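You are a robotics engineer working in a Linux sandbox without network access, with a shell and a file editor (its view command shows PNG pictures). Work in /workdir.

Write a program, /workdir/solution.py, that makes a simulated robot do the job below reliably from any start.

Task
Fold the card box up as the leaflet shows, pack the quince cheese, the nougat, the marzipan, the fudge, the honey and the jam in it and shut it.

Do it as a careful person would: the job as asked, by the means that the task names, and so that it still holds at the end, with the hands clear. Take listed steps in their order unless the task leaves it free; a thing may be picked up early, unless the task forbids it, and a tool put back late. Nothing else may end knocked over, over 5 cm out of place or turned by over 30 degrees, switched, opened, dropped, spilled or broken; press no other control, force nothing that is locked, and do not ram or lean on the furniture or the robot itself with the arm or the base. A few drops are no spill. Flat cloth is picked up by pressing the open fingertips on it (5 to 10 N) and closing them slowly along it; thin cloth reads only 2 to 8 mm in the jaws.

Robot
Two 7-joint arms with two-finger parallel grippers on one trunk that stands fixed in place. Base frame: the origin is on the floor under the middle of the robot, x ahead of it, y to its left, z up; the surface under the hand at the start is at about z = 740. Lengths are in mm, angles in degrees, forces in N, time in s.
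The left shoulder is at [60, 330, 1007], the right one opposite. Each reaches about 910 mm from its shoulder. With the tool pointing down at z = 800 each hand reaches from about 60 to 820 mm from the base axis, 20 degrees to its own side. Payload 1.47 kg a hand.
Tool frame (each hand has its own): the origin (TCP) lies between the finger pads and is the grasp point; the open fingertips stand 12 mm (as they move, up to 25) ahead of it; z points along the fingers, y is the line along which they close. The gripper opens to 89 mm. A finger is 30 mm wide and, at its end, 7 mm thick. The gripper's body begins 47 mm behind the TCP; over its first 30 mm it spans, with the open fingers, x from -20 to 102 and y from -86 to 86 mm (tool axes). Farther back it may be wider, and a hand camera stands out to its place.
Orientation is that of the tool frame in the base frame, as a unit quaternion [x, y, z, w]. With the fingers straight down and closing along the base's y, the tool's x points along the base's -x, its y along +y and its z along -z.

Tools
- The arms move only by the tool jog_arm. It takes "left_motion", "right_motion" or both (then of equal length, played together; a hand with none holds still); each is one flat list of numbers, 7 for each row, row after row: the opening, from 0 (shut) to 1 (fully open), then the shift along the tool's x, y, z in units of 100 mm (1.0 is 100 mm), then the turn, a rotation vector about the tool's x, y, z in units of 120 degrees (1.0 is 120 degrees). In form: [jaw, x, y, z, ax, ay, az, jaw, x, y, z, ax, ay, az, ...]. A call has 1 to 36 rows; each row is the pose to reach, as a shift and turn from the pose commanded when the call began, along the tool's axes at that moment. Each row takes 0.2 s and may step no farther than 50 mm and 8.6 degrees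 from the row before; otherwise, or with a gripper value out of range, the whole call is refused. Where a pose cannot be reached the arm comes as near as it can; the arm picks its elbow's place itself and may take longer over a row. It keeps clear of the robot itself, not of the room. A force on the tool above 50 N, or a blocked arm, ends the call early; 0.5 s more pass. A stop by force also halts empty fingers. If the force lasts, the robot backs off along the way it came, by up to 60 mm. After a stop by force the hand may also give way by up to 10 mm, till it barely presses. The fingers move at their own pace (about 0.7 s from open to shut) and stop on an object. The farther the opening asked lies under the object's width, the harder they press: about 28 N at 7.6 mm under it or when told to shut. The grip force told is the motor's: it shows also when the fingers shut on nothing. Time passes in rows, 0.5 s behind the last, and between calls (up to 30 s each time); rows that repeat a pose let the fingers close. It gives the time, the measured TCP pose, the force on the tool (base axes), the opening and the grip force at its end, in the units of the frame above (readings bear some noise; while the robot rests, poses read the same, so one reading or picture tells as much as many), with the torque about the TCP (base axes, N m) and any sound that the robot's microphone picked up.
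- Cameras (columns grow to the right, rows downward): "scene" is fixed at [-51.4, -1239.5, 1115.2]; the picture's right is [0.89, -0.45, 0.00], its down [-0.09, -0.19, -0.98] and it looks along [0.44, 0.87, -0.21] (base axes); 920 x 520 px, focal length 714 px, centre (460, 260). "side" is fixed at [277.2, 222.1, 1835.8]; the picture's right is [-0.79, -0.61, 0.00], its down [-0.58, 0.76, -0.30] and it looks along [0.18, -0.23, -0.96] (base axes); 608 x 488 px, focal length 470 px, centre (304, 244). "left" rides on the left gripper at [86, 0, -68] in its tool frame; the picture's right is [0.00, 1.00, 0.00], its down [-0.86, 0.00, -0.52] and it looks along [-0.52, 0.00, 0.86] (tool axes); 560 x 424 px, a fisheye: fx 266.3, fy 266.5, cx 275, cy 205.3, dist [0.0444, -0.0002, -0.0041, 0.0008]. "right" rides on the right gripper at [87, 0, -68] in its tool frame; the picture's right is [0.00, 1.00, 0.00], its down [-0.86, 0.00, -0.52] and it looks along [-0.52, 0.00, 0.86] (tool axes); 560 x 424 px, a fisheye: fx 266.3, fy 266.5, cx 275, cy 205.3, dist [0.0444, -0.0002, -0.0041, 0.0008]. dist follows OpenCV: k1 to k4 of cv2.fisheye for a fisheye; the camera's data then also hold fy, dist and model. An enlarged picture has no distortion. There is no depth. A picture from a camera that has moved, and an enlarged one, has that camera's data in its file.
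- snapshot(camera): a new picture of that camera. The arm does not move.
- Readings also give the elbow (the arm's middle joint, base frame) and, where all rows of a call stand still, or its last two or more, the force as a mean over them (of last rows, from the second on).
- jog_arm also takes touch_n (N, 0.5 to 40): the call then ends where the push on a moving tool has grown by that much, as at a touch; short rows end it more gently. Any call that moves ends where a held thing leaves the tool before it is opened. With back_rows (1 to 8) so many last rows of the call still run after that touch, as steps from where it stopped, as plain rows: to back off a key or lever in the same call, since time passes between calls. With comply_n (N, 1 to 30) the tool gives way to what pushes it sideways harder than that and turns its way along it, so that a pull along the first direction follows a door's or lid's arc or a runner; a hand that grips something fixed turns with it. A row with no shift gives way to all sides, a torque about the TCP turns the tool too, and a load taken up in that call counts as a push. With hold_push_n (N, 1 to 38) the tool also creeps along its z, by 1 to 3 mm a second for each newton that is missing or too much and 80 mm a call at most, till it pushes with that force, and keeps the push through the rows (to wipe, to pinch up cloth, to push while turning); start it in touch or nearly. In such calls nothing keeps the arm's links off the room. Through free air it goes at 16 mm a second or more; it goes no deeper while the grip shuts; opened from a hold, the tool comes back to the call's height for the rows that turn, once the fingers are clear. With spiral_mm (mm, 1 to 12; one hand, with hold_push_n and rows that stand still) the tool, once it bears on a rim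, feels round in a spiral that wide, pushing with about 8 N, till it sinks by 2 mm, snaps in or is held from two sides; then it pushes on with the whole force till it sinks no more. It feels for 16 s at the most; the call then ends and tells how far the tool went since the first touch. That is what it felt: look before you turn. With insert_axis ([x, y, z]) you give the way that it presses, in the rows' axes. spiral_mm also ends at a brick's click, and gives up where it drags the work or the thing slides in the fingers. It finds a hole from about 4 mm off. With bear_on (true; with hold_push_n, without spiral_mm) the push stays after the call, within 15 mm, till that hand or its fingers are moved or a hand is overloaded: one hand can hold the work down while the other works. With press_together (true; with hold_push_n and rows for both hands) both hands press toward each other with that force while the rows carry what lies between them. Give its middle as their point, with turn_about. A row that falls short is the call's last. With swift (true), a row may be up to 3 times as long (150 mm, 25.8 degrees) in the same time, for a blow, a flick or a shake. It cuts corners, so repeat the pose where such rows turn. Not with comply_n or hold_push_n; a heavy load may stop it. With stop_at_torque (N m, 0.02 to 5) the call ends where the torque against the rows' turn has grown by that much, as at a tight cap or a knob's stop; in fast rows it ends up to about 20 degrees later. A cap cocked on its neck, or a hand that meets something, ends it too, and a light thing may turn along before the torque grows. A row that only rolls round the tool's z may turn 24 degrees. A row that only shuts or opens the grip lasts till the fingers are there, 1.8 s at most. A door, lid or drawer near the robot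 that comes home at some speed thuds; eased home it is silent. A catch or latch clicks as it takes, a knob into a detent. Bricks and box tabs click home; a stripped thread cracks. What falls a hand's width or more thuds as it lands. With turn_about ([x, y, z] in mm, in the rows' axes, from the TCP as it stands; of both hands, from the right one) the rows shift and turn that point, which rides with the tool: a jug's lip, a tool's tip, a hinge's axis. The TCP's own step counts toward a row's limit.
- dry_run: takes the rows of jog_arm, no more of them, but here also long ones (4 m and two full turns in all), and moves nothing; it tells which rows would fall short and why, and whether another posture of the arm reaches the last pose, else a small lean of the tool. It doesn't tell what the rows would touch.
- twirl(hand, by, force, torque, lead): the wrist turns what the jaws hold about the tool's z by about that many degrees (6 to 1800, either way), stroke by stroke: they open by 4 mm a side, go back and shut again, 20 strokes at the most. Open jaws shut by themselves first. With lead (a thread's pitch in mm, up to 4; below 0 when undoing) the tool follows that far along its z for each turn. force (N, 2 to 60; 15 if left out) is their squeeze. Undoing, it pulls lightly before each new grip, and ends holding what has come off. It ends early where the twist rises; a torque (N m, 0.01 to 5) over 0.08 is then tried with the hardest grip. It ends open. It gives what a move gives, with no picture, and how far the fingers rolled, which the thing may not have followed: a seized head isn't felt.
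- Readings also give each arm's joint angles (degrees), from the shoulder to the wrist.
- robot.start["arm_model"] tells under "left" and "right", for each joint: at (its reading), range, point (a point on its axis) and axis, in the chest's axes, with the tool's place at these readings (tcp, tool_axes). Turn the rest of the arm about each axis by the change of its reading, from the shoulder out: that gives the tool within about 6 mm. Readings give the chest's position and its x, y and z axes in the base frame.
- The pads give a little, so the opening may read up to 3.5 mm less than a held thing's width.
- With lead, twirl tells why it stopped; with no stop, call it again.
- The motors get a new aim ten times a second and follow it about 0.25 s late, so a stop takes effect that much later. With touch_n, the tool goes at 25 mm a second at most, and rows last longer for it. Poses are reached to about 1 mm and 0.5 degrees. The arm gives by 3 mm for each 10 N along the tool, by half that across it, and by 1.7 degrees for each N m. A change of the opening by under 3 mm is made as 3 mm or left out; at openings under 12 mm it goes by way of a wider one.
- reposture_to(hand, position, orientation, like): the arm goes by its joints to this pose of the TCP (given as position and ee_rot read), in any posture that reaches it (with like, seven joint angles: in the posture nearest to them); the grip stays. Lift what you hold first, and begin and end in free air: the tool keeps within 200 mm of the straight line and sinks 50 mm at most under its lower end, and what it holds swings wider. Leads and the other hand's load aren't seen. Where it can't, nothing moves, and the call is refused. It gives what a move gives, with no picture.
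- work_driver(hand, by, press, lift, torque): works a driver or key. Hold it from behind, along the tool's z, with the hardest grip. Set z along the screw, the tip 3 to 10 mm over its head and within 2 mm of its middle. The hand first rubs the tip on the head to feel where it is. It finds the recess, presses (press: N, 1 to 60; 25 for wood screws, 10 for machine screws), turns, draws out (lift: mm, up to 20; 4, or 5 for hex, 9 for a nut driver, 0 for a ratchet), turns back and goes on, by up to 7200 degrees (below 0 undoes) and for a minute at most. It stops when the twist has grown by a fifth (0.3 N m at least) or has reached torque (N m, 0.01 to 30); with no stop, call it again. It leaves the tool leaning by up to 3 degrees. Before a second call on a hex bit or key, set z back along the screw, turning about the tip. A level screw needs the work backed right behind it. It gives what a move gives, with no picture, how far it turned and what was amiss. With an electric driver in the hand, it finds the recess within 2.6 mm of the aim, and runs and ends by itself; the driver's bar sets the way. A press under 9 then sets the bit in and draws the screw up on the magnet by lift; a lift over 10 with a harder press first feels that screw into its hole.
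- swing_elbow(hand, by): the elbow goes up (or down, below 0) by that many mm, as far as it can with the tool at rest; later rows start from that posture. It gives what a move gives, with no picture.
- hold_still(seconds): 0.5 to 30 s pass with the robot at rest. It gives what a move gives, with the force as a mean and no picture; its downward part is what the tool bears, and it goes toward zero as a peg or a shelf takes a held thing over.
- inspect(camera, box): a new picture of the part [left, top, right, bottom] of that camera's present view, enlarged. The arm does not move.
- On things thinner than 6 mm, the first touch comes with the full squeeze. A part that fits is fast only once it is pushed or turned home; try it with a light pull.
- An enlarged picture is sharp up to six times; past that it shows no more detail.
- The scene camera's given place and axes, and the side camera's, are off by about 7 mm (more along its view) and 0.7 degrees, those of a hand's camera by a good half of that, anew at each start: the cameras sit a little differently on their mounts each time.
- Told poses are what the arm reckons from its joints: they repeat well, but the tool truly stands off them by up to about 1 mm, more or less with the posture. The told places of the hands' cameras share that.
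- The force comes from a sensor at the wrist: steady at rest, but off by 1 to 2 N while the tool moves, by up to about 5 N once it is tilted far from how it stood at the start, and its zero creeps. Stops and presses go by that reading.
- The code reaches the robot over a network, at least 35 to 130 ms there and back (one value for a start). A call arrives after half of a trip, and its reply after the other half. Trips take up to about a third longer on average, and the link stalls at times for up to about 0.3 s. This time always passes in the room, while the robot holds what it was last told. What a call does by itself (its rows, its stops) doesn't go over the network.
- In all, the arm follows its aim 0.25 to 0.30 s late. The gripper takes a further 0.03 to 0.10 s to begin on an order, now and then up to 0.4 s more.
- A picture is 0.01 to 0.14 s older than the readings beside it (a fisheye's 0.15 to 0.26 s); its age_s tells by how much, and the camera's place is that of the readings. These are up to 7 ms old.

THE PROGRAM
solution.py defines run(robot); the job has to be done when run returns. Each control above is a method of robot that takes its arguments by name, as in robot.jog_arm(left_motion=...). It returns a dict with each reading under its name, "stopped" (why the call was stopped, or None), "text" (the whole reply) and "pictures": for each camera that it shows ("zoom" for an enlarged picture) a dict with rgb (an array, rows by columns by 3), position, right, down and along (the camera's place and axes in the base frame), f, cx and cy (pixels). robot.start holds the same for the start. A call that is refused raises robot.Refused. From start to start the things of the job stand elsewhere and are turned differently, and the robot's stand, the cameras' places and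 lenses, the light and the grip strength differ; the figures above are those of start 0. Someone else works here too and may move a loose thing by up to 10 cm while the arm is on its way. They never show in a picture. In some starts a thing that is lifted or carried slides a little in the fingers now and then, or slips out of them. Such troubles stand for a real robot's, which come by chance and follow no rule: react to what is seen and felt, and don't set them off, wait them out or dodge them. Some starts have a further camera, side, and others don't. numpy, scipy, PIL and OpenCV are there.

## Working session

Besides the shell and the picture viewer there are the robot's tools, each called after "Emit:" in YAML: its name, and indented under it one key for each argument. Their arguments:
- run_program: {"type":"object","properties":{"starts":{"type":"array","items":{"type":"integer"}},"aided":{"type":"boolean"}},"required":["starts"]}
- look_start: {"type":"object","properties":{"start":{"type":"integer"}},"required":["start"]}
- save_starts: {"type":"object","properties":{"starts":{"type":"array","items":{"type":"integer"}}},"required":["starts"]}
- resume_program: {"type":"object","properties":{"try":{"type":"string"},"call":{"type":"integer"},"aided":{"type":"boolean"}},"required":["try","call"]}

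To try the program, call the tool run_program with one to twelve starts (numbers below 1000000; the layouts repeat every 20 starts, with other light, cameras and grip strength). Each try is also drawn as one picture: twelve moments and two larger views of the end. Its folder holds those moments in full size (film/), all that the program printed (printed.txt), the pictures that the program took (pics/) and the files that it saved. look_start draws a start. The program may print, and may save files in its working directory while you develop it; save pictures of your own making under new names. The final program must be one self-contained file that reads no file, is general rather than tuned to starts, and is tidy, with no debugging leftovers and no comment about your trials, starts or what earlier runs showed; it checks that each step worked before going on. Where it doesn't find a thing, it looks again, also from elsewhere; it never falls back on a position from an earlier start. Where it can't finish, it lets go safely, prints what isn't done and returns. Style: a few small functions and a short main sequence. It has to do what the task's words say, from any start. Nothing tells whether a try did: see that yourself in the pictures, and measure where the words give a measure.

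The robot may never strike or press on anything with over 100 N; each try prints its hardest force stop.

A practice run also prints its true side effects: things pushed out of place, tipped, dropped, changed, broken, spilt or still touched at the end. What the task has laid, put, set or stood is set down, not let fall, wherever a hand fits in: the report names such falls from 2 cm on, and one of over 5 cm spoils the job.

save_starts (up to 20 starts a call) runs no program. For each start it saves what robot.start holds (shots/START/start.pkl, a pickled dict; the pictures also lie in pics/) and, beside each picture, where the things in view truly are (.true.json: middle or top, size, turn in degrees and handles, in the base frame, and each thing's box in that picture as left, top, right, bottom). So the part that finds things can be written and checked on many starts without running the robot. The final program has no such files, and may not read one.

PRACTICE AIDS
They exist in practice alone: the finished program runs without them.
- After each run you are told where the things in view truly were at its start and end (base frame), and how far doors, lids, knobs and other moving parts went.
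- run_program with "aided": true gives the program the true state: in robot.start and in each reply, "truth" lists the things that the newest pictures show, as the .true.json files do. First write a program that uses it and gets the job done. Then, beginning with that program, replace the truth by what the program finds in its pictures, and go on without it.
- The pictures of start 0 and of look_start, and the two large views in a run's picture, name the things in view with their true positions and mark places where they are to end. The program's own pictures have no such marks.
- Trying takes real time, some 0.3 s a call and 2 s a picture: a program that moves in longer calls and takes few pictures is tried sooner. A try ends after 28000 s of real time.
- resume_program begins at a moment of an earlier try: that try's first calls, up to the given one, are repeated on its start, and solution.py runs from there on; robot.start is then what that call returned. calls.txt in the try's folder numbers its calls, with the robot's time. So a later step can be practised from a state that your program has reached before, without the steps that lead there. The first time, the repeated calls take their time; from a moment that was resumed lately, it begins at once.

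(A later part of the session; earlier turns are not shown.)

Emit:
resume_program:
  try: "036_start11"
  call: 47
  aided: true

```text
start 11: the program ran to its end; ended at 138 s after 34 calls; force stops 0; side effects: none; picture: runs/039_start11/film.png
truly, at the start (base frame, mm): card box middle [422.0, 18.0, 741.0], turned -1.0 degrees; quince cheese middle [314.0, 449.0, 750.0], turned 50.0 degrees; card box inside top [422.0, 19.0, 743.0], turned -1.0 degrees; nougat middle [455.0, 439.0, 749.0], turned 58.0 degrees; marzipan middle [617.0, 451.0, 749.0], turned -80.0 degrees; fudge middle [296.0, -303.0, 750.0], turned 82.0 degrees; honey middle [452.0, -295.0, 751.0], turned 9.0 degrees; jam middle [675.0, -236.0, 751.0], turned -145.0 degrees; card box inner wall middle [419.0, -157.0, 741.0], turned to -0.0 degrees (shut 90.0, open 0.0); card box wall top middle [420.0, -129.0, 741.0], turned to -0.0 degrees (shut 90.0, open 0.0); card box front wall middle [420.0, -100.0, 741.0], turned to -0.0 degrees (shut 90.0, open 0.0); card box lid middle [426.0, 247.0, 741.0], turned to 0.0 degrees (shut 90.0, open 0.0); card box back wall middle [424.0, 135.0, 741.0], turned to -0.0 degrees (shut 90.0, open 0.0); card box right front ear middle [552.0, -102.0, 741.0], turned to -0.0 degrees (shut 90.0, open 0.0); card box left lid wing middle [304.0, 252.0, 741.0], turned to 0.0 degrees (shut 90.0, open 0.0); card box right lid wing middle [548.0, 248.0, 741.0], turned to 0.0 degrees (shut 90.0, open 0.0)
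truly, at the end (base frame, mm): card box middle [415.0, 20.0, 742.0], turned 0.0 degrees; quince cheese middle [314.0, 449.0, 750.0], turned 50.0 degrees; card box inside top [415.0, 22.0, 743.0], turned 0.0 degrees; nougat middle [455.0, 439.0, 749.0], turned 58.0 degrees; marzipan middle [617.0, 451.0, 749.0], turned -80.0 degrees; fudge middle [296.0, -303.0, 750.0], turned 82.0 degrees; honey middle [452.0, -295.0, 751.0], turned 9.0 degrees; jam middle [675.0, -236.0, 751.0], turned -145.0 degrees; card box inner wall middle [414.0, -80.0, 799.0], turned to 32.3 degrees (shut 90.0, open 0.0); card box wall top middle [414.0, -103.0, 784.0], turned to 67.2 degrees (shut 90.0, open 0.0); card box front wall middle [414.0, -88.0, 761.0], turned to 49.7 degrees (shut 90.0, open 0.0); card box right front ear middle [493.0, -71.0, 769.0], turned to 84.1 degrees (shut 90.0, open 0.0); card box left front ear middle [335.0, -70.0, 769.0], turned to 84.1 degrees (shut 90.0, open 0.0); card box back wall middle [416.0, 138.0, 742.0], turned to 0.0 degrees (shut 90.0, open 0.0); card box right back ear middle [530.0, 136.0, 767.0], turned to -12.7 degrees (shut 90.0, open 0.0); card box right side middle [523.0, 20.0, 767.0], turned to 86.3 degrees (shut 90.0, open 0.0)
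truly, parts that move: card box inner wall turns from 90 (shut) to 0 (open) degrees: -0 at the start, -0 to 62.3 on the way, 32.3 at the end; card box wall top turns from 90 (shut) to 0 (open) degrees: -0 at the start, -0 to 117.1 on the way, 67.2 at the end; card box front wall turns from 90 (shut) to 0 (open) degrees: -0 at the start, -0 to 89 on the way, 49.7 at the end; card box lid turns from 90 (shut) to 0 (open) degrees: 0 at the start, 0 to 0 on the way, 0 at the end; card box back wall turns from 90 (shut) to 0 (open) degrees: -0 at the start, -0 to -0 on the way, 0 at the end; card box right front ear turns from 90 (shut) to 0 (open) degrees: -0 at the start, -0 to 94.9 on the way, 84.1 at the end; card box left lid wing turns from 90 (shut) to 0 (open) degrees: 0 at the start, 0 to 0 on the way, 0 at the end; card box right lid wing turns from 90 (shut) to 0 (open) degrees: 0 at the start, 0 to 0 on the way, 0 at the end
```

```bash
cd /workdir; dev/rep | sed 's/ [LR]be=-13//g'
```

```text
#3 t98 touch | (418,19)y0 Lfe=74 Ls=86 Rs=84 | L:e(-1,0,-1)F(0,-1,15)w0 R:w26 
#4 t99 hold | (418,19)y0 Lfe=74 Ls=86 Rs=84 | L:F(-1,0,31)w0 R:w26 
#5 t102 to edge | (418,19)y0 Lfe=74 Rfe=78 | L:F(-2,0,32)w0 R:w86 
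#6 t104 load | (418,19)y0 Lfe=74 Rfe=78 | L:F(0,12,32)w0 R:e(0,2,-1)F(2,-19,2)w89 
#7 t107 lift | (418,19)y0 iw=16 Lfe=74 Rfe=78 wt=61 | L:F(0,1,29)w0 R:e(0,1,3)F(-3,-6,9)w89 
#8 t108 knee90 | (418,19)y0 fw=3 iw=13 Lfe=74 Rfe=78 wt=75 | L:F(1,2,29)w0 R:e(0,2,1)F(0,-4,3)w88 
#9 t109 over | (418,19)y0 fw=4 iw=12 Lfe=74 Rfe=78 wt=116 | L:F(1,2,29)w0 R:e(-1,1,-1)F(0,-3,2)w87 
#10 t114 wait | (418,19)y0 fw=4 iw=11 Lfe=74 Rfe=78 wt=117 | L:F(1,2,29)w0 R:e(-1,1,-1)F(0,-3,2)w87 
#11 t115 back | (418,19)y0 iw=3 Lfe=74 Rfe=78 wt=66 | L:F(1,-0,28)w0 R:w86 
#12 t116 to edge | (418,19)y0 iw=3 Lfe=74 Rfe=78 wt=67 | L:F(0,-0,29)w0 R:w86 
#13 t118 load | (418,19)y0 iw=5 Lfe=74 Rfe=78 wt=88 | L:F(-1,12,33)w0 R:e(0,5,-0)F(3,-10,2)w89 
#14 t120 lift | (418,20)y0 fw=66 iw=3 Lfe=83 Rfe=84 wt=70 | L:F(-0,4,30)w0 R:e(0,2,-0)F(1,-6,5)w88 
#15 t121 up | (418,20)y0 fw=86 iw=3 Lfe=97 Rfe=95 wt=61 | L:F(-0,5,30)w0 R:e(0,2,0)F(1,-3,1)w87 
#16 t123 lean | (418,20)y0 fw=86 iw=3 Lfe=96 Rfe=94 wt=60 | L:F(-0,5,30)w0 R:e(-0,2,-0)F(-1,-3,-1)w87 
#17 t124 close | (418,20)y0 fw=87 iw=3 Lfe=96 Rfe=95 wt=58 | L:F(-0,5,30)w0 R:e(-0,2,0)F(-0,-3,2)w68 
#20 t126 150 | (418,20)y0 fw=86 iw=3 Lfe=93 Rfe=91 wt=58 | L:F(-0,4,30)w0 R:F(0,-3,1)w54 
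#21 t127 165 | (418,20)y0 fw=88 iw=7 Lfe=98 Rfe=94 wt=66 | L:F(-0,5,31)w0 R:e(-1,3,-0)F(1,-2,2)w49 
#22 t128 180 | (418,20)y0 fw=87 iw=7 Lfe=97 Rfe=93 wt=82 | L:F(-0,4,30)w0 R:e(-1,1,-2)F(0,-1,2)w43 
#24 t129 195 | (418,20)y0 fw=88 iw=7 Lfe=90 Rfe=91 wt=96 | L:F(-0,3,29)w0 R:e(-1,1,-2)F(2,0,2)w37 
#25 t130 220 | (418,20)y0 fw=88 iw=25 Lfe=90 Rfe=90 wt=98 | L:F(-0,4,30)w0 R:e(-2,1,1)F(-2,-2,11)w30 
#27 t131 250 | (418,20)y0 fw=89 iw=60 Lfe=90 Rfe=90 wt=98 | L:F(-0,4,30)w0 R:e(-0,0,2)F(-1,-3,12)w19 
#29 t133 pinch | (418,20)y0 fw=89 iw=62 Lfe=90 Rfe=90 wt=97 | L:F(0,4,29)w0 R:e(-1,4,10)F(-8,-3,27)w19 
#31 t135 open | (418,19)y0 fw=89 iw=60 Lfe=90 Rfe=90 wt=97 | L:F(-0,4,30)w0 R:e(-1,2,1)F(1,3,3)w30 
#32 t136 free | (417,20)y0 fw=50 iw=32 Lfe=84 Rfe=84 wt=67 | L:F(-1,5,30)w0 R:w30 
#33 t137 free | (415,20)y0 fw=50 iw=32 Lfe=84 Rfe=84 Rs=86 wt=67 | L:w0 R:w30 
/workdir/runs/039_start11 6
```

View /workdir/tmp/m.png

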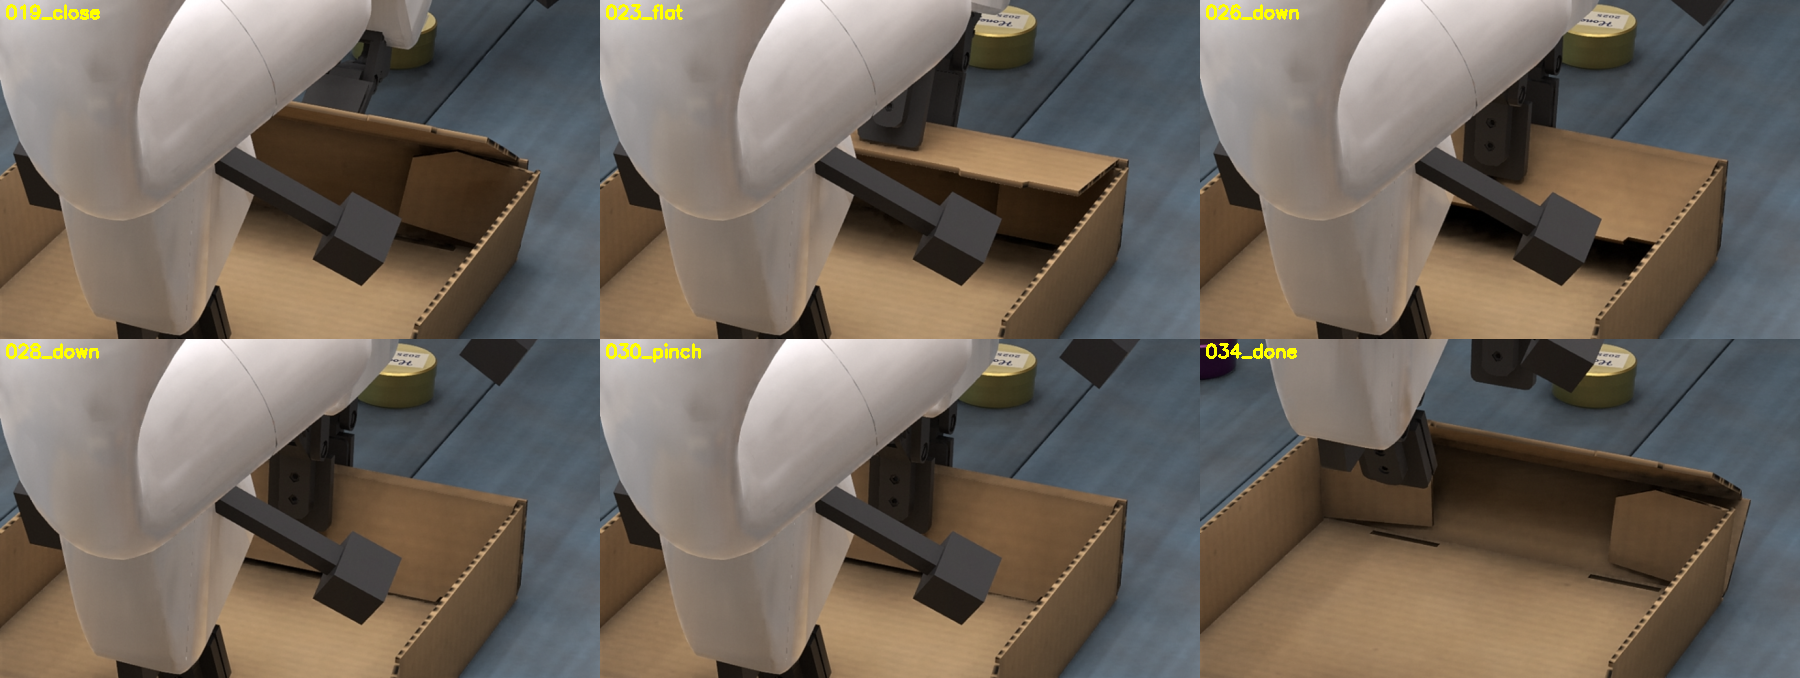

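```bash
cd /workdir; ls; ls dev; cat dev/lib2.py
```

```text
dev
pics
runs
shots
solution.py
start0
tmp
exp.py
fake.py
fitc.py
fitc2.py
joints.py
kin.py
last
lib0.py
lib1.py
lib2.py
mk.sh
mont.py
plan.py
rep
steps.py

np.set_printoptions(precision=1,suppress=True,linewidth=220)
DOWN=np.diag([-1.,1,-1]); HANDS=('left','right'); TABLE=740.; Z=np.array([0,0,1.])
GIVE=np.array([.75,.92,1.27,1.37,1.97,1.31,0])*1e-6
def rv(v): return Rot.from_rotvec(v,degrees=True).as_matrix()
def cs(a): return np.cos(np.radians(a)),np.sin(np.radians(a))
def tipz(w): return 12+np.sqrt(55**2-(35.465-(88.9-w)/2)**2)-42.04
def fk(m,q):
    R=np.eye(3); t=np.zeros(3); ax=[]; pt=[]
    for a,p,d in zip(np.array(m['axis']),np.array(m['point']),np.array(q)-m['at']):
        ax.append(R@a); pt.append(R@p+t); S=rv(a*d); t=t+R@(p-S@p); R=R@S
    return R@m['tcp']+t,R@np.array(m['tool_axes']).T,np.array(ax),np.array(pt)
class Pose:
    def __init__(s,p,R,w,push=(0,0,0)): s.p,s.R,s.w,s.push=np.array(p,float),np.array(R),float(w),np.array(push,float)
    def moved(s,d=(0,0,0),w=None): return Pose(s.p+d,s.R,s.w if w is None else w)
class Abort(Exception): pass
DATA=open('data.txt','w'); LOG=open('log.txt','w'); FULL=open('full.txt','w'); CAMS={}
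def log(*a): print(*a,file=LOG,flush=True)
def fm(v,d=1): return '('+','.join(f'{x:.{d}f}' for x in v)+')'
SHORT={'left side':'Ls','right side':'Rs','left front ear':'Lfe','right front ear':'Rfe','left back ear':'Lbe','right back ear':'Rbe','front wall':'fw','wall top':'wt','inner wall':'iw','back wall':'bw','lid':'lid','lid flap':'flap','left lid wing':'Lw','right lid wing':'Rw'}
class Arms:
    def __init__(s,robot):
        s.robot=robot; s.r=robot.start; s.model=robot.start.get('arm_model') or MODEL; s.aim={h:s.measured(h) for h in HANDS}; s.cmd={h:s.aim[h].moved(s.give(h)(-s.force(h)*(np.linalg.norm(s.force(h))>3))) for h in HANDS}; s.truth={}; s.n=0; s.note(s.r)
    def measured(s,h): return Pose(s.r[h+'_position'],Rot.from_quat(s.r[h+'_ee_rot']).as_matrix(),s.r[h+'_gripper_width'])
    def force(s,h): return np.array(s.r.get(h+'_mean force',s.r[h+'_ft_force']))
    def give(s,h):
        tcp,R,ax,pt=fk(s.model[h],s.r[h+'_joint angles']); J=np.cross(ax,tcp-pt)
        return lambda F: 1e-6*J.T@J@F+F*min(.26,8.8/(np.linalg.norm(F)+1e-9))
    def note(s,r):
        s.now={t['name']:t for t in r.get('truth',[])}; s.truth.update(s.now)
    def sync(s,h):
        m=s.measured(h); s.cmd[h]=Pose(m.p,m.R,s.cmd[h].w)
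    def state(s,tag=''):
        b=s.truth.get('card box',{})
        a=' '.join(f"{SHORT[n[9:]]}={t['now']:.0f}" for n,t in sorted(s.now.items()) if 'now' in t and abs(t['now'])>1.5)
        for k,n in (('Rs','right'),('Ls','left')):
            if 'card box %s side'%n not in s.now and 'card box %s back ear'%n in s.now and abs(s.now['card box %s back ear'%n]['now'])<3:
                q=yawR(-b['yaw'])@(np.array(s.now['card box %s back ear'%n]['centre'])-b['centre']); a+=f' {k}~{np.degrees(np.arctan2(q[2],abs(q[0])-106.5)):.0f}'
        e=' '.join(f"{h[0].upper()}:"+(f"e{fm(s.measured(h).p-s.aim[h].p,0)}" if np.linalg.norm(s.measured(h).p-s.aim[h].p)>1.5 else '')+(f"F{fm(s.force(h),0)}" if np.linalg.norm(s.force(h))>1.2 else '')+f"w{s.r[h+'_gripper_width']:.0f}" for h in HANDS)
        snd=[l for l in s.r['text'].split('\n') if 'sound' in l or 'heard' in l or 'short' in l or 'click' in l]
        log(f"#{s.n} t{s.r['time_s']:.0f} {tag} | {fm(b.get('centre',[0])[:2],0)}y{b.get('yaw',0):.0f}{' TILT%d'%b['tilt'] if b.get('tilt') else ''} {a} | {e}",(s.r['stopped'] or '')[:60],*[x[:150] for x in snd])
    def call(s,name,**k):
        r=getattr(s.robot,name)(**k); s.n+=1; s.note(r)
        print(f'#{s.n}',name,r['text'],file=FULL,flush=True)
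        if 'left_position' in r: s.r=r
        return r
    def go(s,left=None,right=None,speed=200,turn=42,tag='',soft=False,**opt):
        ways={h:(w if isinstance(w,list) else [w]) for h,w in (('left',left),('right',right)) if w is not None}
        m=max(map(len,ways.values())); rows={h:[] for h in ways}; at={h:s.cmd[h] for h in ways}; C={h:s.give(h) for h in ways}
        for i in range(m):
            to={h:w[min(i,len(w)-1)] for h,w in ways.items()}; s.aim.update(to)
            to={h:q.moved(C[h](q.push)) for h,q in to.items()}
            n=1
            for h in ways:
                n=max(n,np.linalg.norm(to[h].p-at[h].p)/(speed*.2),np.degrees(Rot.from_matrix(at[h].R.T@to[h].R).magnitude())/(turn*.2))
            n=int(np.ceil(n-1e-6))
            for h in ways:
                a,b=at[h],to[h]; w=Rot.from_matrix(a.R.T@b.R).as_rotvec(degrees=True)
                rows[h]+=[Pose(a.p+(b.p-a.p)*k/n,a.R@rv(w*k/n),a.w+(b.w-a.w)*k/n) for k in range(1,n+1)]
            at=to
        total=len(next(iter(rows.values())))
        if type(s.robot).__name__=='Fake': s.robot.check({h:rows.get(h,[s.cmd[h]]*total) for h in HANDS},tag)
        step=int(np.ceil(total/np.ceil(total/36)))
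        for i in range(0,total,step):
            k={}
            for h in ways:
                c=s.cmd[h]
                k[h+'_motion']=[float(x) for q in rows[h][i:i+step] for x in (min(1,max(0,q.w/88.9)),*(c.R.T@(q.p-c.p)/100),*(Rot.from_matrix(c.R.T@q.R).as_rotvec(degrees=True)/120))]
            r=s.call('jog_arm',**k,**opt)
            for h in ways: s.cmd[h]=rows[h][i:i+step][-1]
            if r['stopped']:
                for h in HANDS: s.sync(h)
                break
        s.state(tag)
        if not r['stopped']:
            for h in HANDS:
                if np.linalg.norm(s.force(h))>5: print(json.dumps([h,list(s.measured(h).p-s.cmd[h].p),list(s.force(h)),s.r[h+'_wrist_torque'],s.r[h+'_joint angles'],list(s.force('left' if h=='right' else 'right'))]),file=DATA,flush=True)
        if (r['stopped'] and not soft) or 'out of reach' in r['text']: raise Abort(tag)
        return r['stopped']
    def posture(s,h,q,yaw):
        e=1 if h=='left' else -1; j1=np.degrees(np.arctan2(330-e*q.p[1],q.p[0]-60))
        s.call('reposture_to',hand=h,position=list(q.p),orientation=list(Rot.from_matrix(q.R).as_quat()),like=[j1,0,0,120,0,60,float(np.clip(-180+j1+e*yaw,-170,170))])
        s.cmd[h]=s.aim[h]=Pose(q.p,q.R,s.cmd[h].w); s.state('posture '+fm(s.r[h+'_joint angles'],0))
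    def wait(s,t,tag='wait'):
        s.call('hold_still',seconds=t); s.state(tag)
    def zoom(s,name,P,w=300,cam='scene'):
        sc=s.robot.start.get('pictures',{}).get(cam) or CAMS.get(cam) or CAMS.setdefault(cam,s.call('snapshot',camera=cam)['pictures'][cam])
        c=project(sc,P); h=w*sc['f']/np.linalg.norm(np.array(P)-sc['position'])/2; a=1.77 if cam=='scene' else 1.25
        W,H=(920,520) if cam=='scene' else (608,488)
        r=s.call('inspect',camera=cam,box=[max(0,c[0]-h),max(0,c[1]-h/a),min(W,c[0]+h),min(H,c[1]+h/a)])
        cv2.imwrite(f'z_{s.n:03d}_{name}.png',r['pictures']['zoom']['rgb'][:,:,::-1])
    def snap(s,cam,name=''):
        r=s.call('snapshot',camera=cam); p=r['pictures'][cam]
        cv2.imwrite(f'z_{s.n:03d}_{cam}_{name}.png',p['rgb'][:,:,::-1]); return p
    def angle(s,n): return s.truth['card box '+n]['now']
class Frame:
    def __init__(s,c,yaw): s.c=np.array([c[0],c[1],TABLE]); s.yaw=yaw; s.R=yawR(yaw)
    def P(s,u,v,z=0): return s.c+s.R@[u,v,z]
    def pose(s,tip,yaw=0,lean=(0,0),w=0,pad=(0,0,0),push=(0,0,0)):
        """lean: degrees that the body leans toward +u, +v; pad: the side whose finger's pad stands at tip."""
        R=s.R@rv([-lean[1],lean[0],0])@yawR(yaw)@DOWN
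        side=np.sign(R[:,1]@(s.R@pad))
        return Pose(s.P(*tip)-R@[0,side*w/2,tipz(w)],R,w,s.R@push)
def true_frame(A):
    b=A.truth['card box']; return Frame(b['centre'],b['yaw'])
MODEL={'left': {'at': [37.5, -22.04, -15.54, 122.44, -5.87, 78.86, -155.85], 'range': [[-175.0, 175.0], [-116.0, 118.0], [-175.0, 175.0], [-3.0, 181.0], [-175.0, 175.0], [-95.0, 178.0], [-175.0, 175.0]], 'point': [[60.0, 330.0, 0.0], [60.0, 330.0, 0.0], [-27.2, 396.9, 271.6], [18.5, 379.6, 290.6], [341.9, 243.0, 300.4], [341.9, 243.0, 300.4], [411.3, 211.8, 203.5]], 'axis': [[0.0, 0.0, -1.0], [0.6088, 0.7933, 0.0], [0.2977, -0.2285, -0.9269], [0.3896, 0.9155, -0.1005], [-0.8952, 0.4021, 0.1921], [0.4097, 0.9122, -0.0002], [-0.001, 0.0006, 1.0]], 'slides': [False, False, False, False, False, False, False], 'tcp': [411.5, 211.7, 53.7], 'tool_axes': [[-1.0, 0.0007, -0.001], [0.0007, 1.0, -0.0006], [0.001, -0.0006, -1.0]]}, 'right': {'at': [85.29, -23.91, -50.65, 116.48, -18.63, 79.66, -139.39], 'range': [[-175.0, 175.0], [-116.0, 118.0], [-175.0, 175.0], [-3.0, 181.0], [-175.0, 175.0], [-95.0, 178.0], [-175.0, 175.0]], 'point': [[60.0, -330.0, 0.0], [60.0, -330.0, 0.0], [50.2, -448.4, 267.9], [93.2, -421.4, 281.3], [375.1, -212.3, 292.8], [375.1, -212.3, 292.8], [433.0, -162.8, 195.9]], 'axis': [[0.0, 0.0, 1.0], [-0.9966, 0.0822, 0.0], [-0.0333, -0.404, 0.9142], [-0.5738, 0.7566, 0.3135], [0.7473, 0.6403, -0.1776], [-0.6508, 0.7593, -0.0009], [0.002, 0.0005, -1.0]], 'slides': [False, False, False, False, False, False, False], 'tcp': [433.3, -162.8, 46.1], 'tool_axes': [[-1.0, 0.0002, -0.002], [0.0002, 1.0, 0.0005], [0.002, 0.0005, -1.0]]}}

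def run(robot):
    A=Arms(robot)
    try: main(A)
    except Abort as e:
        log('ABORT',e); A.zoom('abort',true_frame(A).P(0,0,60),600)
```

```bash
cd /workdir; cat dev/steps.py; cat dev/exp.py; cat dev/mk.sh; cat dev/rep; cat dev/lib0.py; cat dev/fake.py
```

```text
def V(*a): return np.array(a,float)
def rise(A,h,z=130):
    c=A.cmd[h]; return Pose([*A.aim[h].p[:2],TABLE+z],c.R,c.w)
def park(A,B,h,yaw=0,w=0):
    e=1 if h=='left' else -1
    A.go(**{h:[rise(A,h),B.pose((0,e*250,130),yaw,w=w)]},tag='park')
def hold(A,B,h,at,lean,f=30,yaw=0):
    P=lambda z,push=(0,0,0): B.pose((*at,z),yaw,lean,push=push)
    A.go(**{h:[P(100),P(14)]},tag='to hold'); A.go(**{h:[P(5.5),P(5.5,(0,0,-18))]},speed=40,tag='touch')
    m=A.measured(h); keep=lambda side: Pose(m.p,A.cmd[h].R,0,B.R@(V(0,0,-f)+side))
    A.go(**{h:keep(0)},tag='hold')
    return keep
def edge_lift(A,B,h,g,keep,hinge,out,L,yaw,N,W=60,lift=4,top=75,start=100,fade=(1,.75,.5,.25),lag=(0,2,6)):
    P=lambda a,z,push=(0,0,0): B.pose(hinge+out*a+Z*z,yaw,out*5,W,out,push)
    A.go(**{h:[P(L+9+(start<50)*12,start),P(L+9,8)]},tag='to edge')
    A.go(**{h:[P(L+9,0,-2*Z),P(L,0,-2*Z),P(L,0,-2*Z-N*out)],g:[keep(0),keep(0),keep(out*N*.6)]},speed=40,tag='load')
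    f=B.R.T@A.force(h); e=B.R.T@(A.measured(h).p-P(L,0).p); da=e@out
    way=[];kp=[]
    for th in (0,6,12,19,26,33,40,47,54,62,75):
        if th>top: break
        c,s=cs(th); n=N*np.interp(th,[12,28,45,75],fade); l=lift*min(1,th/12)
        push=-n*(out*c+Z*s)+l*(Z*c-out*s)
        way.append(P(L*c+da,L*s-np.interp(th,[45,62,75],lag),push)); kp.append(keep(-out*(push@out)*.6))
    A.go(**{h:way,g:kp},speed=60,tag='lift')
def fold_side(A,s):
    B=true_frame(A); out=V(s,0,0); hinge=V(s*106.5,-10,0)
    keep=hold(A,B,'left',(-s*66,35),(-s*12,20))
    edge_lift(A,B,'right','left',keep,hinge,out,51.5,-90,18)
    B=true_frame(A)
    def P(th,r,le,f=6):
        c,sn=cs(th); n=Z*c-out*sn
        return B.pose(hinge+Z*1.5+r*(out*c+Z*sn)-1.5*n,-90,out*le,60,out,f*n)
    A.go(right=[P(90,38,8),P(110,38,14),P(131,40,20)],left=keep(out*3),speed=60,tag='over')
    A.go(right=[P(140,42,16,14),P(147,42,14,14)],left=keep(out*5),speed=40,tag='over2')
    A.wait(2); A.go(right=P(147,42,14,9),tag='ease'); A.wait(5)
    A.go(right=[P(130,42,14,5),P(105,40,12,3),P(75,45,8,0)],left=keep(0),speed=80,tag='back')
    park(A,B,'right',-90,60); A.go(left=rise(A,'left'),tag='free')
def fold_ear(A,B,h,s,e,end=148):
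    """s: side (+-u), e: end (+-v)"""
    def Q(th,r,z=7):
        c,sn=cs(th); d=V(-s*sn,e*c,0); n=V(-s*c,-e*sn,0); k=max(th,0)
        return B.pose(V(s*106.5,e*88,z)+r*d-16.5*n,e*(90-s*(90-k)),-8*n,0)
    P=lambda u,v,w,z=20: B.pose((s*u,e*(v+15),z),e*90,(0,0),w,(-s,0,0))
    A.go(**{h:[Q(-35,46,90),Q(-35,46)]})
    A.go(**{h:[Q(-10,46),Q(15,46),Q(35,44)]},speed=80,tag='ear30')
    A.go(**{h:[Q(60,36),Q(80,28,9),P(82,90,10,14),P(84,90,25,18),P(84,90,38),P(86,80,38),P(86,78,26)]},speed=80,tag='ear90')
    A.go(**{h:[P(88,88-18.5*np.tan(np.radians(end-90)),23)]},speed=80,tag='earend')
    A.go(**{h:[P(86,88,25)]},speed=80,tag='earback')
    A.go(**{h:[P(86,112,25),P(86,112,25)]},speed=60,tag='earoff')
    A.go(**{h:P(86,112,25,90)},tag='earfree')
def front(A,B,keep):
    out=V(0,-1,0); hinge=V(0,-91.5,0); knee=V(0,-143.5,0); W=86
    edge_lift(A,B,'right','left',keep,knee,out,53.5,0,20,W=W,fade=(1,.45,.2,0),lag=(0,1,4))
    B=true_frame(A)
    def P(th,r,le,f=5):
        c,sn=cs(th); n=Z*c-out*sn
        return B.pose(knee+Z*1.5+r*(out*c+Z*sn)-1.5*n,0,out*le,W,out,f*n)
    A.go(right=[P(90,38,8)],left=keep(out*3),speed=60,tag='knee90')
    A.go(right=[P(110,38,14),P(128,40,20)],speed=60,tag='over')
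    A.wait(4)
    A.go(right=[P(100,40,12,3),P(65,45,8,0)],left=keep(0),speed=80,tag='back')
    edge_lift(A,B,'right','left',keep,hinge,out,55,0,18,W=W,start=30,top=62)
    B=true_frame(A)
    roll(A,B)
def roll(A,B):
    out=V(0,-1,0); hinge=V(0,-91.5,0); W=86
    PA=lambda a,z,w=W,le=5,push=(0,0): B.pose(hinge-out*a+Z*z,0,out*le,w,out,(0,*push))
    def S(a,aB,zB,le,push=(3,0)): return PA(a,zB-(aB-a)*np.tan(np.radians(le)),(aB-a)/cs(le)[0],le,push)
    A.go(right=[PA(-15,46,W,12,(5,1)),PA(-5,44,W,20,(5,0))],speed=60,tag='up')
    A.go(right=[PA(-5,44,W,le,(4,0)) for le in (32,45,58)],speed=60,tag='lean')
    A.go(right=[PA(-5,44,w,58,(4,0)) for w in (76,68,68)],speed=60,tag='close'); A.zoom('close',B.P(0,-90,40))
    A.go(right=[S(-5,34,82,44)],speed=40,tag='150')
    A.go(right=[S(-5,36,70,33,(3,-2))],speed=40,tag='165')
    A.go(right=[S(-5,35,60,24,(2,-4))],speed=40,tag='180'); A.zoom('flat',B.P(0,-90,40))
    A.go(right=[S(-4,32,50,14,(2,-5))],speed=40,tag='195')
    A.go(right=[S(-3,25,38,4,(2,-5))],speed=40,tag='220'); A.zoom('down',B.P(0,-90,40))
    A.go(right=[S(-2,16,26,0,(1,-3))],speed=40,tag='250'); A.zoom('down',B.P(0,-90,40))
    PC=lambda a,z,w,le=0: B.pose(hinge-out*a+Z*z,0,out*le,w)
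    A.go(right=[PC(3.5,18,0)]*4,speed=30,tag='pinch'); A.zoom('pinch',B.P(0,-90,40))
    A.go(right=[PC(3.5,18,30)]*3,speed=30,tag='open')
    A.go(right=rise(A,'right'),tag='free'); A.go(left=rise(A,'left'),tag='free'); A.zoom('done',B.P(0,-90,40))
def main(A):
    B=true_frame(A)
    A.go(left=rise(A,'left',60))
    keep=hold(A,B,'left',(0,60),(0,28),32)
    front(A,true_frame(A),keep)
#!/bin/bash
cd /workdir; cat dev/lib0.py dev/lib2.py dev/steps.py ${1:-dev/exp.py} > solution.py
#!/bin/bash
cd /workdir; d=$(dev/last); grep -v -E '^#[0-9]+ t[0-9]+ (park|to hold|to edge|) \|[^F]*$' $d/log.txt | cut -c1-${1:-190}; ls $d/z_* >/dev/null 2>&1 && python3 dev/mont.py - 'z_*' ${2:-600}
import numpy as np, cv2, json, time
from scipy.spatial.transform import Rotation as Rot, Slerp

def project(pic, P):
    P=np.asarray(P,float)
    d=P-np.asarray(pic['position'])
    x,y,z=d@np.asarray(pic['right']),d@np.asarray(pic['down']),d@np.asarray(pic['along'])
    if pic.get('model')=='fisheye':
        r=np.hypot(x,y)+1e-9; th=np.arctan2(r,z); k=pic['dist']
        s=th*(1+k[0]*th**2+k[1]*th**4+k[2]*th**6+k[3]*th**8)/r
    else: s=1/np.maximum(z,1e-6)
    return np.stack([pic['cx']+pic['f']*x*s,pic['cy']+pic.get('fy',pic['f'])*y*s],-1)

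def yawR(a):
    return Rot.from_euler('z',a,degrees=True).as_matrix()

def rectify(pic,c,yaw,z,ur,vr,k=2):
    u,v=np.meshgrid(np.arange(ur[0],ur[1],1/k),np.arange(vr[0],vr[1],1/k),indexing='ij')
    P=np.stack([u,v,0*u],-1)@yawR(yaw).T+[c[0],c[1],z]
    m=project(pic,P).astype(np.float32)
    return cv2.remap(pic['rgb'],m[...,0],m[...,1],cv2.INTER_CUBIC)

def loadpic(base):
    p=json.load(open(base+'.json')); p['rgb']=cv2.imread(base+'.png')[:,:,::-1].copy(); return p
"""Offline echo robot: reports hand-hand clearance of solution.py."""
import sys,pickle,json,glob,os,numpy as np
from scipy.spatial import cKDTree
from scipy.spatial.transform import Rotation as Rot
os.chdir('/workdir/tmp'); sys.path.insert(0,'/workdir')
import solution as S
def box(x,y,z,d=7):
    g=np.stack(np.meshgrid(*[np.linspace(a,b,int((b-a)/d)+2) for a,b in (x,y,z)],indexing='ij'),-1)
    m=np.ones(g.shape[:3],bool); m[1:-1,1:-1,1:-1]=False; return g[m]
def shape(w):
    t=S.tipz(w); P={'finger':box((-15,15),(-w/2-14,w/2+14),(t-50,t)),'link':box((-20,20),(-max(55,w/2+42),max(55,w/2+42)),(-77,-35)),'cam':box((62,104),(-22,22),(-95,-52)),'camarm':box((30,75),(-15,15),(-140,-85)),
     'body':box((-37,37),(-55,55),(-165,-60)),'block':box((-58,-35),(-25,25),(-145,-95)),'wrist':box((-42,42),(-42,42),(-290,-165))}
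    return np.vstack(list(P.values())),sum(([k]*len(v) for k,v in P.items()),[])
class Fake:
    def __init__(s,n):
        s.start=pickle.load(open(f'/workdir/shots/{n}/start.pkl','rb')); T={}
        for f in glob.glob(f'/workdir/shots/{n}/pics/*.true.json'):
            for t in json.load(open(f))['things']: T[t['name']]=t
        s.start['truth']=list(T.values()); s.r=dict(s.start); s.r['text']=''; s.sh={}
    def check(s,rows,tag):
        best=(1e9,)
        for a,b in zip(rows['left'],rows['right']):
            if np.linalg.norm(a.p-b.p)>330: continue
            (pa,na),(pb,nb)=[s.sh.get(round(q.w/10)) or s.sh.setdefault(round(q.w/10),shape(min(88,q.w))) for q in (a,b)]
            d,i=cKDTree(pa@a.R.T+a.p).query(pb@b.R.T+b.p,distance_upper_bound=60); k=d.argmin()
            if d[k]<60: best=min(best,(d[k],na[i[k]],nb[k]))
        if best[0]<35: print(f'{tag}: clearance {best[0]:.0f} L.{best[1]} R.{best[2]}')
    def jog_arm(s,**k):
        for h in S.HANDS:
            m=k.get(h+'_motion')
            if m is None: continue
            m=np.array(m).reshape(-1,7); R=Rot.from_quat(s.r[h+'_ee_rot']); assert len(m)<=36
            s.r[h+'_position']=list(s.r[h+'_position']+R.apply(m[-1,1:4]*100)); s.r[h+'_ee_rot']=list((R*Rot.from_rotvec(m[-1,4:]*120,degrees=True)).as_quat()); s.r[h+'_gripper_width']=m[-1,0]*88.9
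        s.r['time_s']+=len(list(k.values())[0])/7*.2+.6
        return dict(s.r)
    def reposture_to(s,hand,position,orientation,like): s.r[hand+'_position']=position; s.r[hand+'_ee_rot']=orientation; return dict(s.r)
    def hold_still(s,seconds): s.r['time_s']+=seconds; return dict(s.r)
    def inspect(s,**k): return {'text':'','pictures':{'zoom':s.start['pictures']['left']}}
    def snapshot(s,camera): return {'text':'','pictures':s.start['pictures']}
F=Fake(int(sys.argv[1]) if len(sys.argv)>1 else 11); S.Arms.give=lambda s,h: (lambda F:0*F); S.run(F); print('time',F.r['time_s'])
```

```bash
cd /workdir; dev/last; dev/rep; ls $(dev/last); tail -30 $(dev/last)/full.txt | cut -c1-600
```

```text
/workdir/runs/039_start11
#3 t98 touch | (418,19)y0 Lbe=-13 Lfe=74 Ls=86 Rbe=-13 Rs=84 | L:e(-1,0,-1)F(0,-1,15)w0 R:w26 
#4 t99 hold | (418,19)y0 Lbe=-13 Lfe=74 Ls=86 Rbe=-13 Rs=84 | L:F(-1,0,31)w0 R:w26 
#5 t102 to edge | (418,19)y0 Lbe=-13 Lfe=74 Rbe=-13 Rfe=78 | L:F(-2,0,32)w0 R:w86 
#6 t104 load | (418,19)y0 Lbe=-13 Lfe=74 Rbe=-13 Rfe=78 | L:F(0,12,32)w0 R:e(0,2,-1)F(2,-19,2)w89 
#7 t107 lift | (418,19)y0 iw=16 Lbe=-13 Lfe=74 Rbe=-13 Rfe=78 wt=61 | L:F(0,1,29)w0 R:e(0,1,3)F(-3,-6,9)w89 
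#8 t108 knee90 | (418,19)y0 fw=3 iw=13 Lbe=-13 Lfe=74 Rbe=-13 Rfe=78 wt=75 | L:F(1,2,29)w0 R:e(0,2,1)F(0,-4,3)w88 
#9 t109 over | (418,19)y0 fw=4 iw=12 Lbe=-13 Lfe=74 Rbe=-13 Rfe=78 wt=116 | L:F(1,2,29)w0 R:e(-1,1,-1)F(0,-3,2)w87 
#10 t114 wait | (418,19)y0 fw=4 iw=11 Lbe=-13 Lfe=74 Rbe=-13 Rfe=78 wt=117 | L:F(1,2,29)w0 R:e(-1,1,-1)F(0,-3,2)w87 
#11 t115 back | (418,19)y0 iw=3 Lbe=-13 Lfe=74 Rbe=-13 Rfe=78 wt=66 | L:F(1,-0,28)w0 R:w86 
#12 t116 to edge | (418,19)y0 iw=3 Lbe=-13 Lfe=74 Rbe=-13 Rfe=78 wt=67 | L:F(0,-0,29)w0 R:w86 
#13 t118 load | (418,19)y0 iw=5 Lbe=-13 Lfe=74 Rbe=-13 Rfe=78 wt=88 | L:F(-1,12,33)w0 R:e(0,5,-0)F(3,-10,2)w89 
#14 t120 lift | (418,20)y0 fw=66 iw=3 Lbe=-13 Lfe=83 Rbe=-13 Rfe=84 wt=70 | L:F(-0,4,30)w0 R:e(0,2,-0)F(1,-6,5)w88 
#15 t121 up | (418,20)y0 fw=86 iw=3 Lbe=-13 Lfe=97 Rbe=-13 Rfe=95 wt=61 | L:F(-0,5,30)w0 R:e(0,2,0)F(1,-3,1)w87 
#16 t123 lean | (418,20)y0 fw=86 iw=3 Lbe=-13 Lfe=96 Rbe=-13 Rfe=94 wt=60 | L:F(-0,5,30)w0 R:e(-0,2,-0)F(-1,-3,-1)w87 
#17 t124 close | (418,20)y0 fw=87 iw=3 Lbe=-13 Lfe=96 Rbe=-13 Rfe=95 wt=58 | L:F(-0,5,30)w0 R:e(-0,2,0)F(-0,-3,2)w68 
#20 t126 150 | (418,20)y0 fw=86 iw=3 Lbe=-13 Lfe=93 Rbe=-13 Rfe=91 wt=58 | L:F(-0,4,30)w0 R:F(0,-3,1)w54 
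#21 t127 165 | (418,20)y0 fw=88 iw=7 Lbe=-13 Lfe=98 Rbe=-13 Rfe=94 wt=66 | L:F(-0,5,31)w0 R:e(-1,3,-0)F(1,-2,2)w49 
#22 t128 180 | (418,20)y0 fw=87 iw=7 Lbe=-13 Lfe=97 Rbe=-13 Rfe=93 wt=82 | L:F(-0,4,30)w0 R:e(-1,1,-2)F(0,-1,2)w43 
#24 t129 195 | (418,20)y0 fw=88 iw=7 Lbe=-13 Lfe=90 Rbe=-13 Rfe=91 wt=96 | L:F(-0,3,29)w0 R:e(-1,1,-2)F(2,0,2)w37 
#25 t130 220 | (418,20)y0 fw=88 iw=25 Lbe=-13 Lfe=90 Rbe=-13 Rfe=90 wt=98 | L:F(-0,4,30)w0 R:e(-2,1,1)F(-2,-2,11)w30 
#27 t131 250 | (418,20)y0 fw=89 iw=60 Lbe=-13 Lfe=90 Rbe=-13 Rfe=90 wt=98 | L:F(-0,4,30)w0 R:e(-0,0,2)F(-1,-3,12)w19 
#29 t133 pinch | (418,20)y0 fw=89 iw=62 Lbe=-13 Lfe=90 Rbe=-13 Rfe=90 wt=97 | L:F(0,4,29)w0 R:e(-1,4,10)F(-8,-3,27)w19 
#31 t135 open | (418,19)y0 fw=89 iw=60 Lbe=-13 Lfe=90 Rbe=-13 Rfe=90 wt=97 | L:F(-0,4,30)w0 R:e(-1,2,1)F(1,3,3)w30 
#32 t136 free | (417,20)y0 fw=50 iw=32 Lbe=-13 Lfe=84 Rbe=-13 Rfe=84 wt=67 | L:F(-1,5,30)w0 R:w30 
#33 t137 free | (415,20)y0 fw=50 iw=32 Lfe=84 Rbe=-13 Rfe=84 Rs=86 wt=67 | L:w0 R:w30 
/workdir/runs/039_start11 6
calls.txt
data.txt
film
film.png
full.txt
log.txt
pics
printed.txt
solution.py
z_019_close.png
z_023_flat.png
z_026_down.png
z_028_down.png
z_030_pinch.png
z_034_done.png
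right_ft_force: [0.1, 0.0, -0.1]
right_wrist_torque: [-0.04, -0.02, 0.01]
right_gripper_width: 29.5
right_gripper_force: 0.0
right_joint angles: [-31.7, 8.3, 68.7, 130.6, -10.4, 47.0, -136.2]
right_elbow: [138.1, -320.1, 1294.1]
right joints allow a turn about the tool's z of: [310.0, -70.0]
chest position: [-0.4, 0.0, 1007.0]
chest axes: [[1.0, 0.0, 0.0004], [0.0, 1.0, 0.0], [-0.0004, 0.0, 1.0]]
#33 jog_arm time_s: 137.4
left_position: [418.7, 89.1, 869.4]
left_ee_rot: [-0.003, 0.971, -0.238, -0.005]
left_ft_force: [-0.9, -0.2, 0.1]
left_wrist_torque: [0.02, -0.11, 0.05]
left_gripper_width: 0.0
left_gripper_force: 22.9
left_joint angles: [107.5, -30.5, -84.1, 145.3, -10.0, 28.1, -149.7]
left_elbow: [152.9, 451.8, 1262.1]
right_position: [418.0, -67.2, 869.0]
right_ee_rot: [-0.002, 1.0, 0.0, -0.003]
right_ft_force: [0.0, 0.2, 0.1]
right_wrist_torque: [-0.06, 0.0, 0.01]
right_gripper_width: 29.5
right_gripper_force: 0.0
right_joint angles: [-31.6, 8.3, 68.8, 130.5, -10.4, 47.2, -136.2]
right_elbow: [138.1, -320.1, 1294.1]
left joints allow a turn about the tool's z of: [60.0, -360.0]
chest position: [-0.1, -0.1, 1007.0]
chest axes: [[1.0, 0.0, 0.0001], [0.0, 1.0, 0.0001], [-0.0001, -0.0001, 1.0]]
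#34 inspect 6.38 times; it has an f, cx and cy of its own
```

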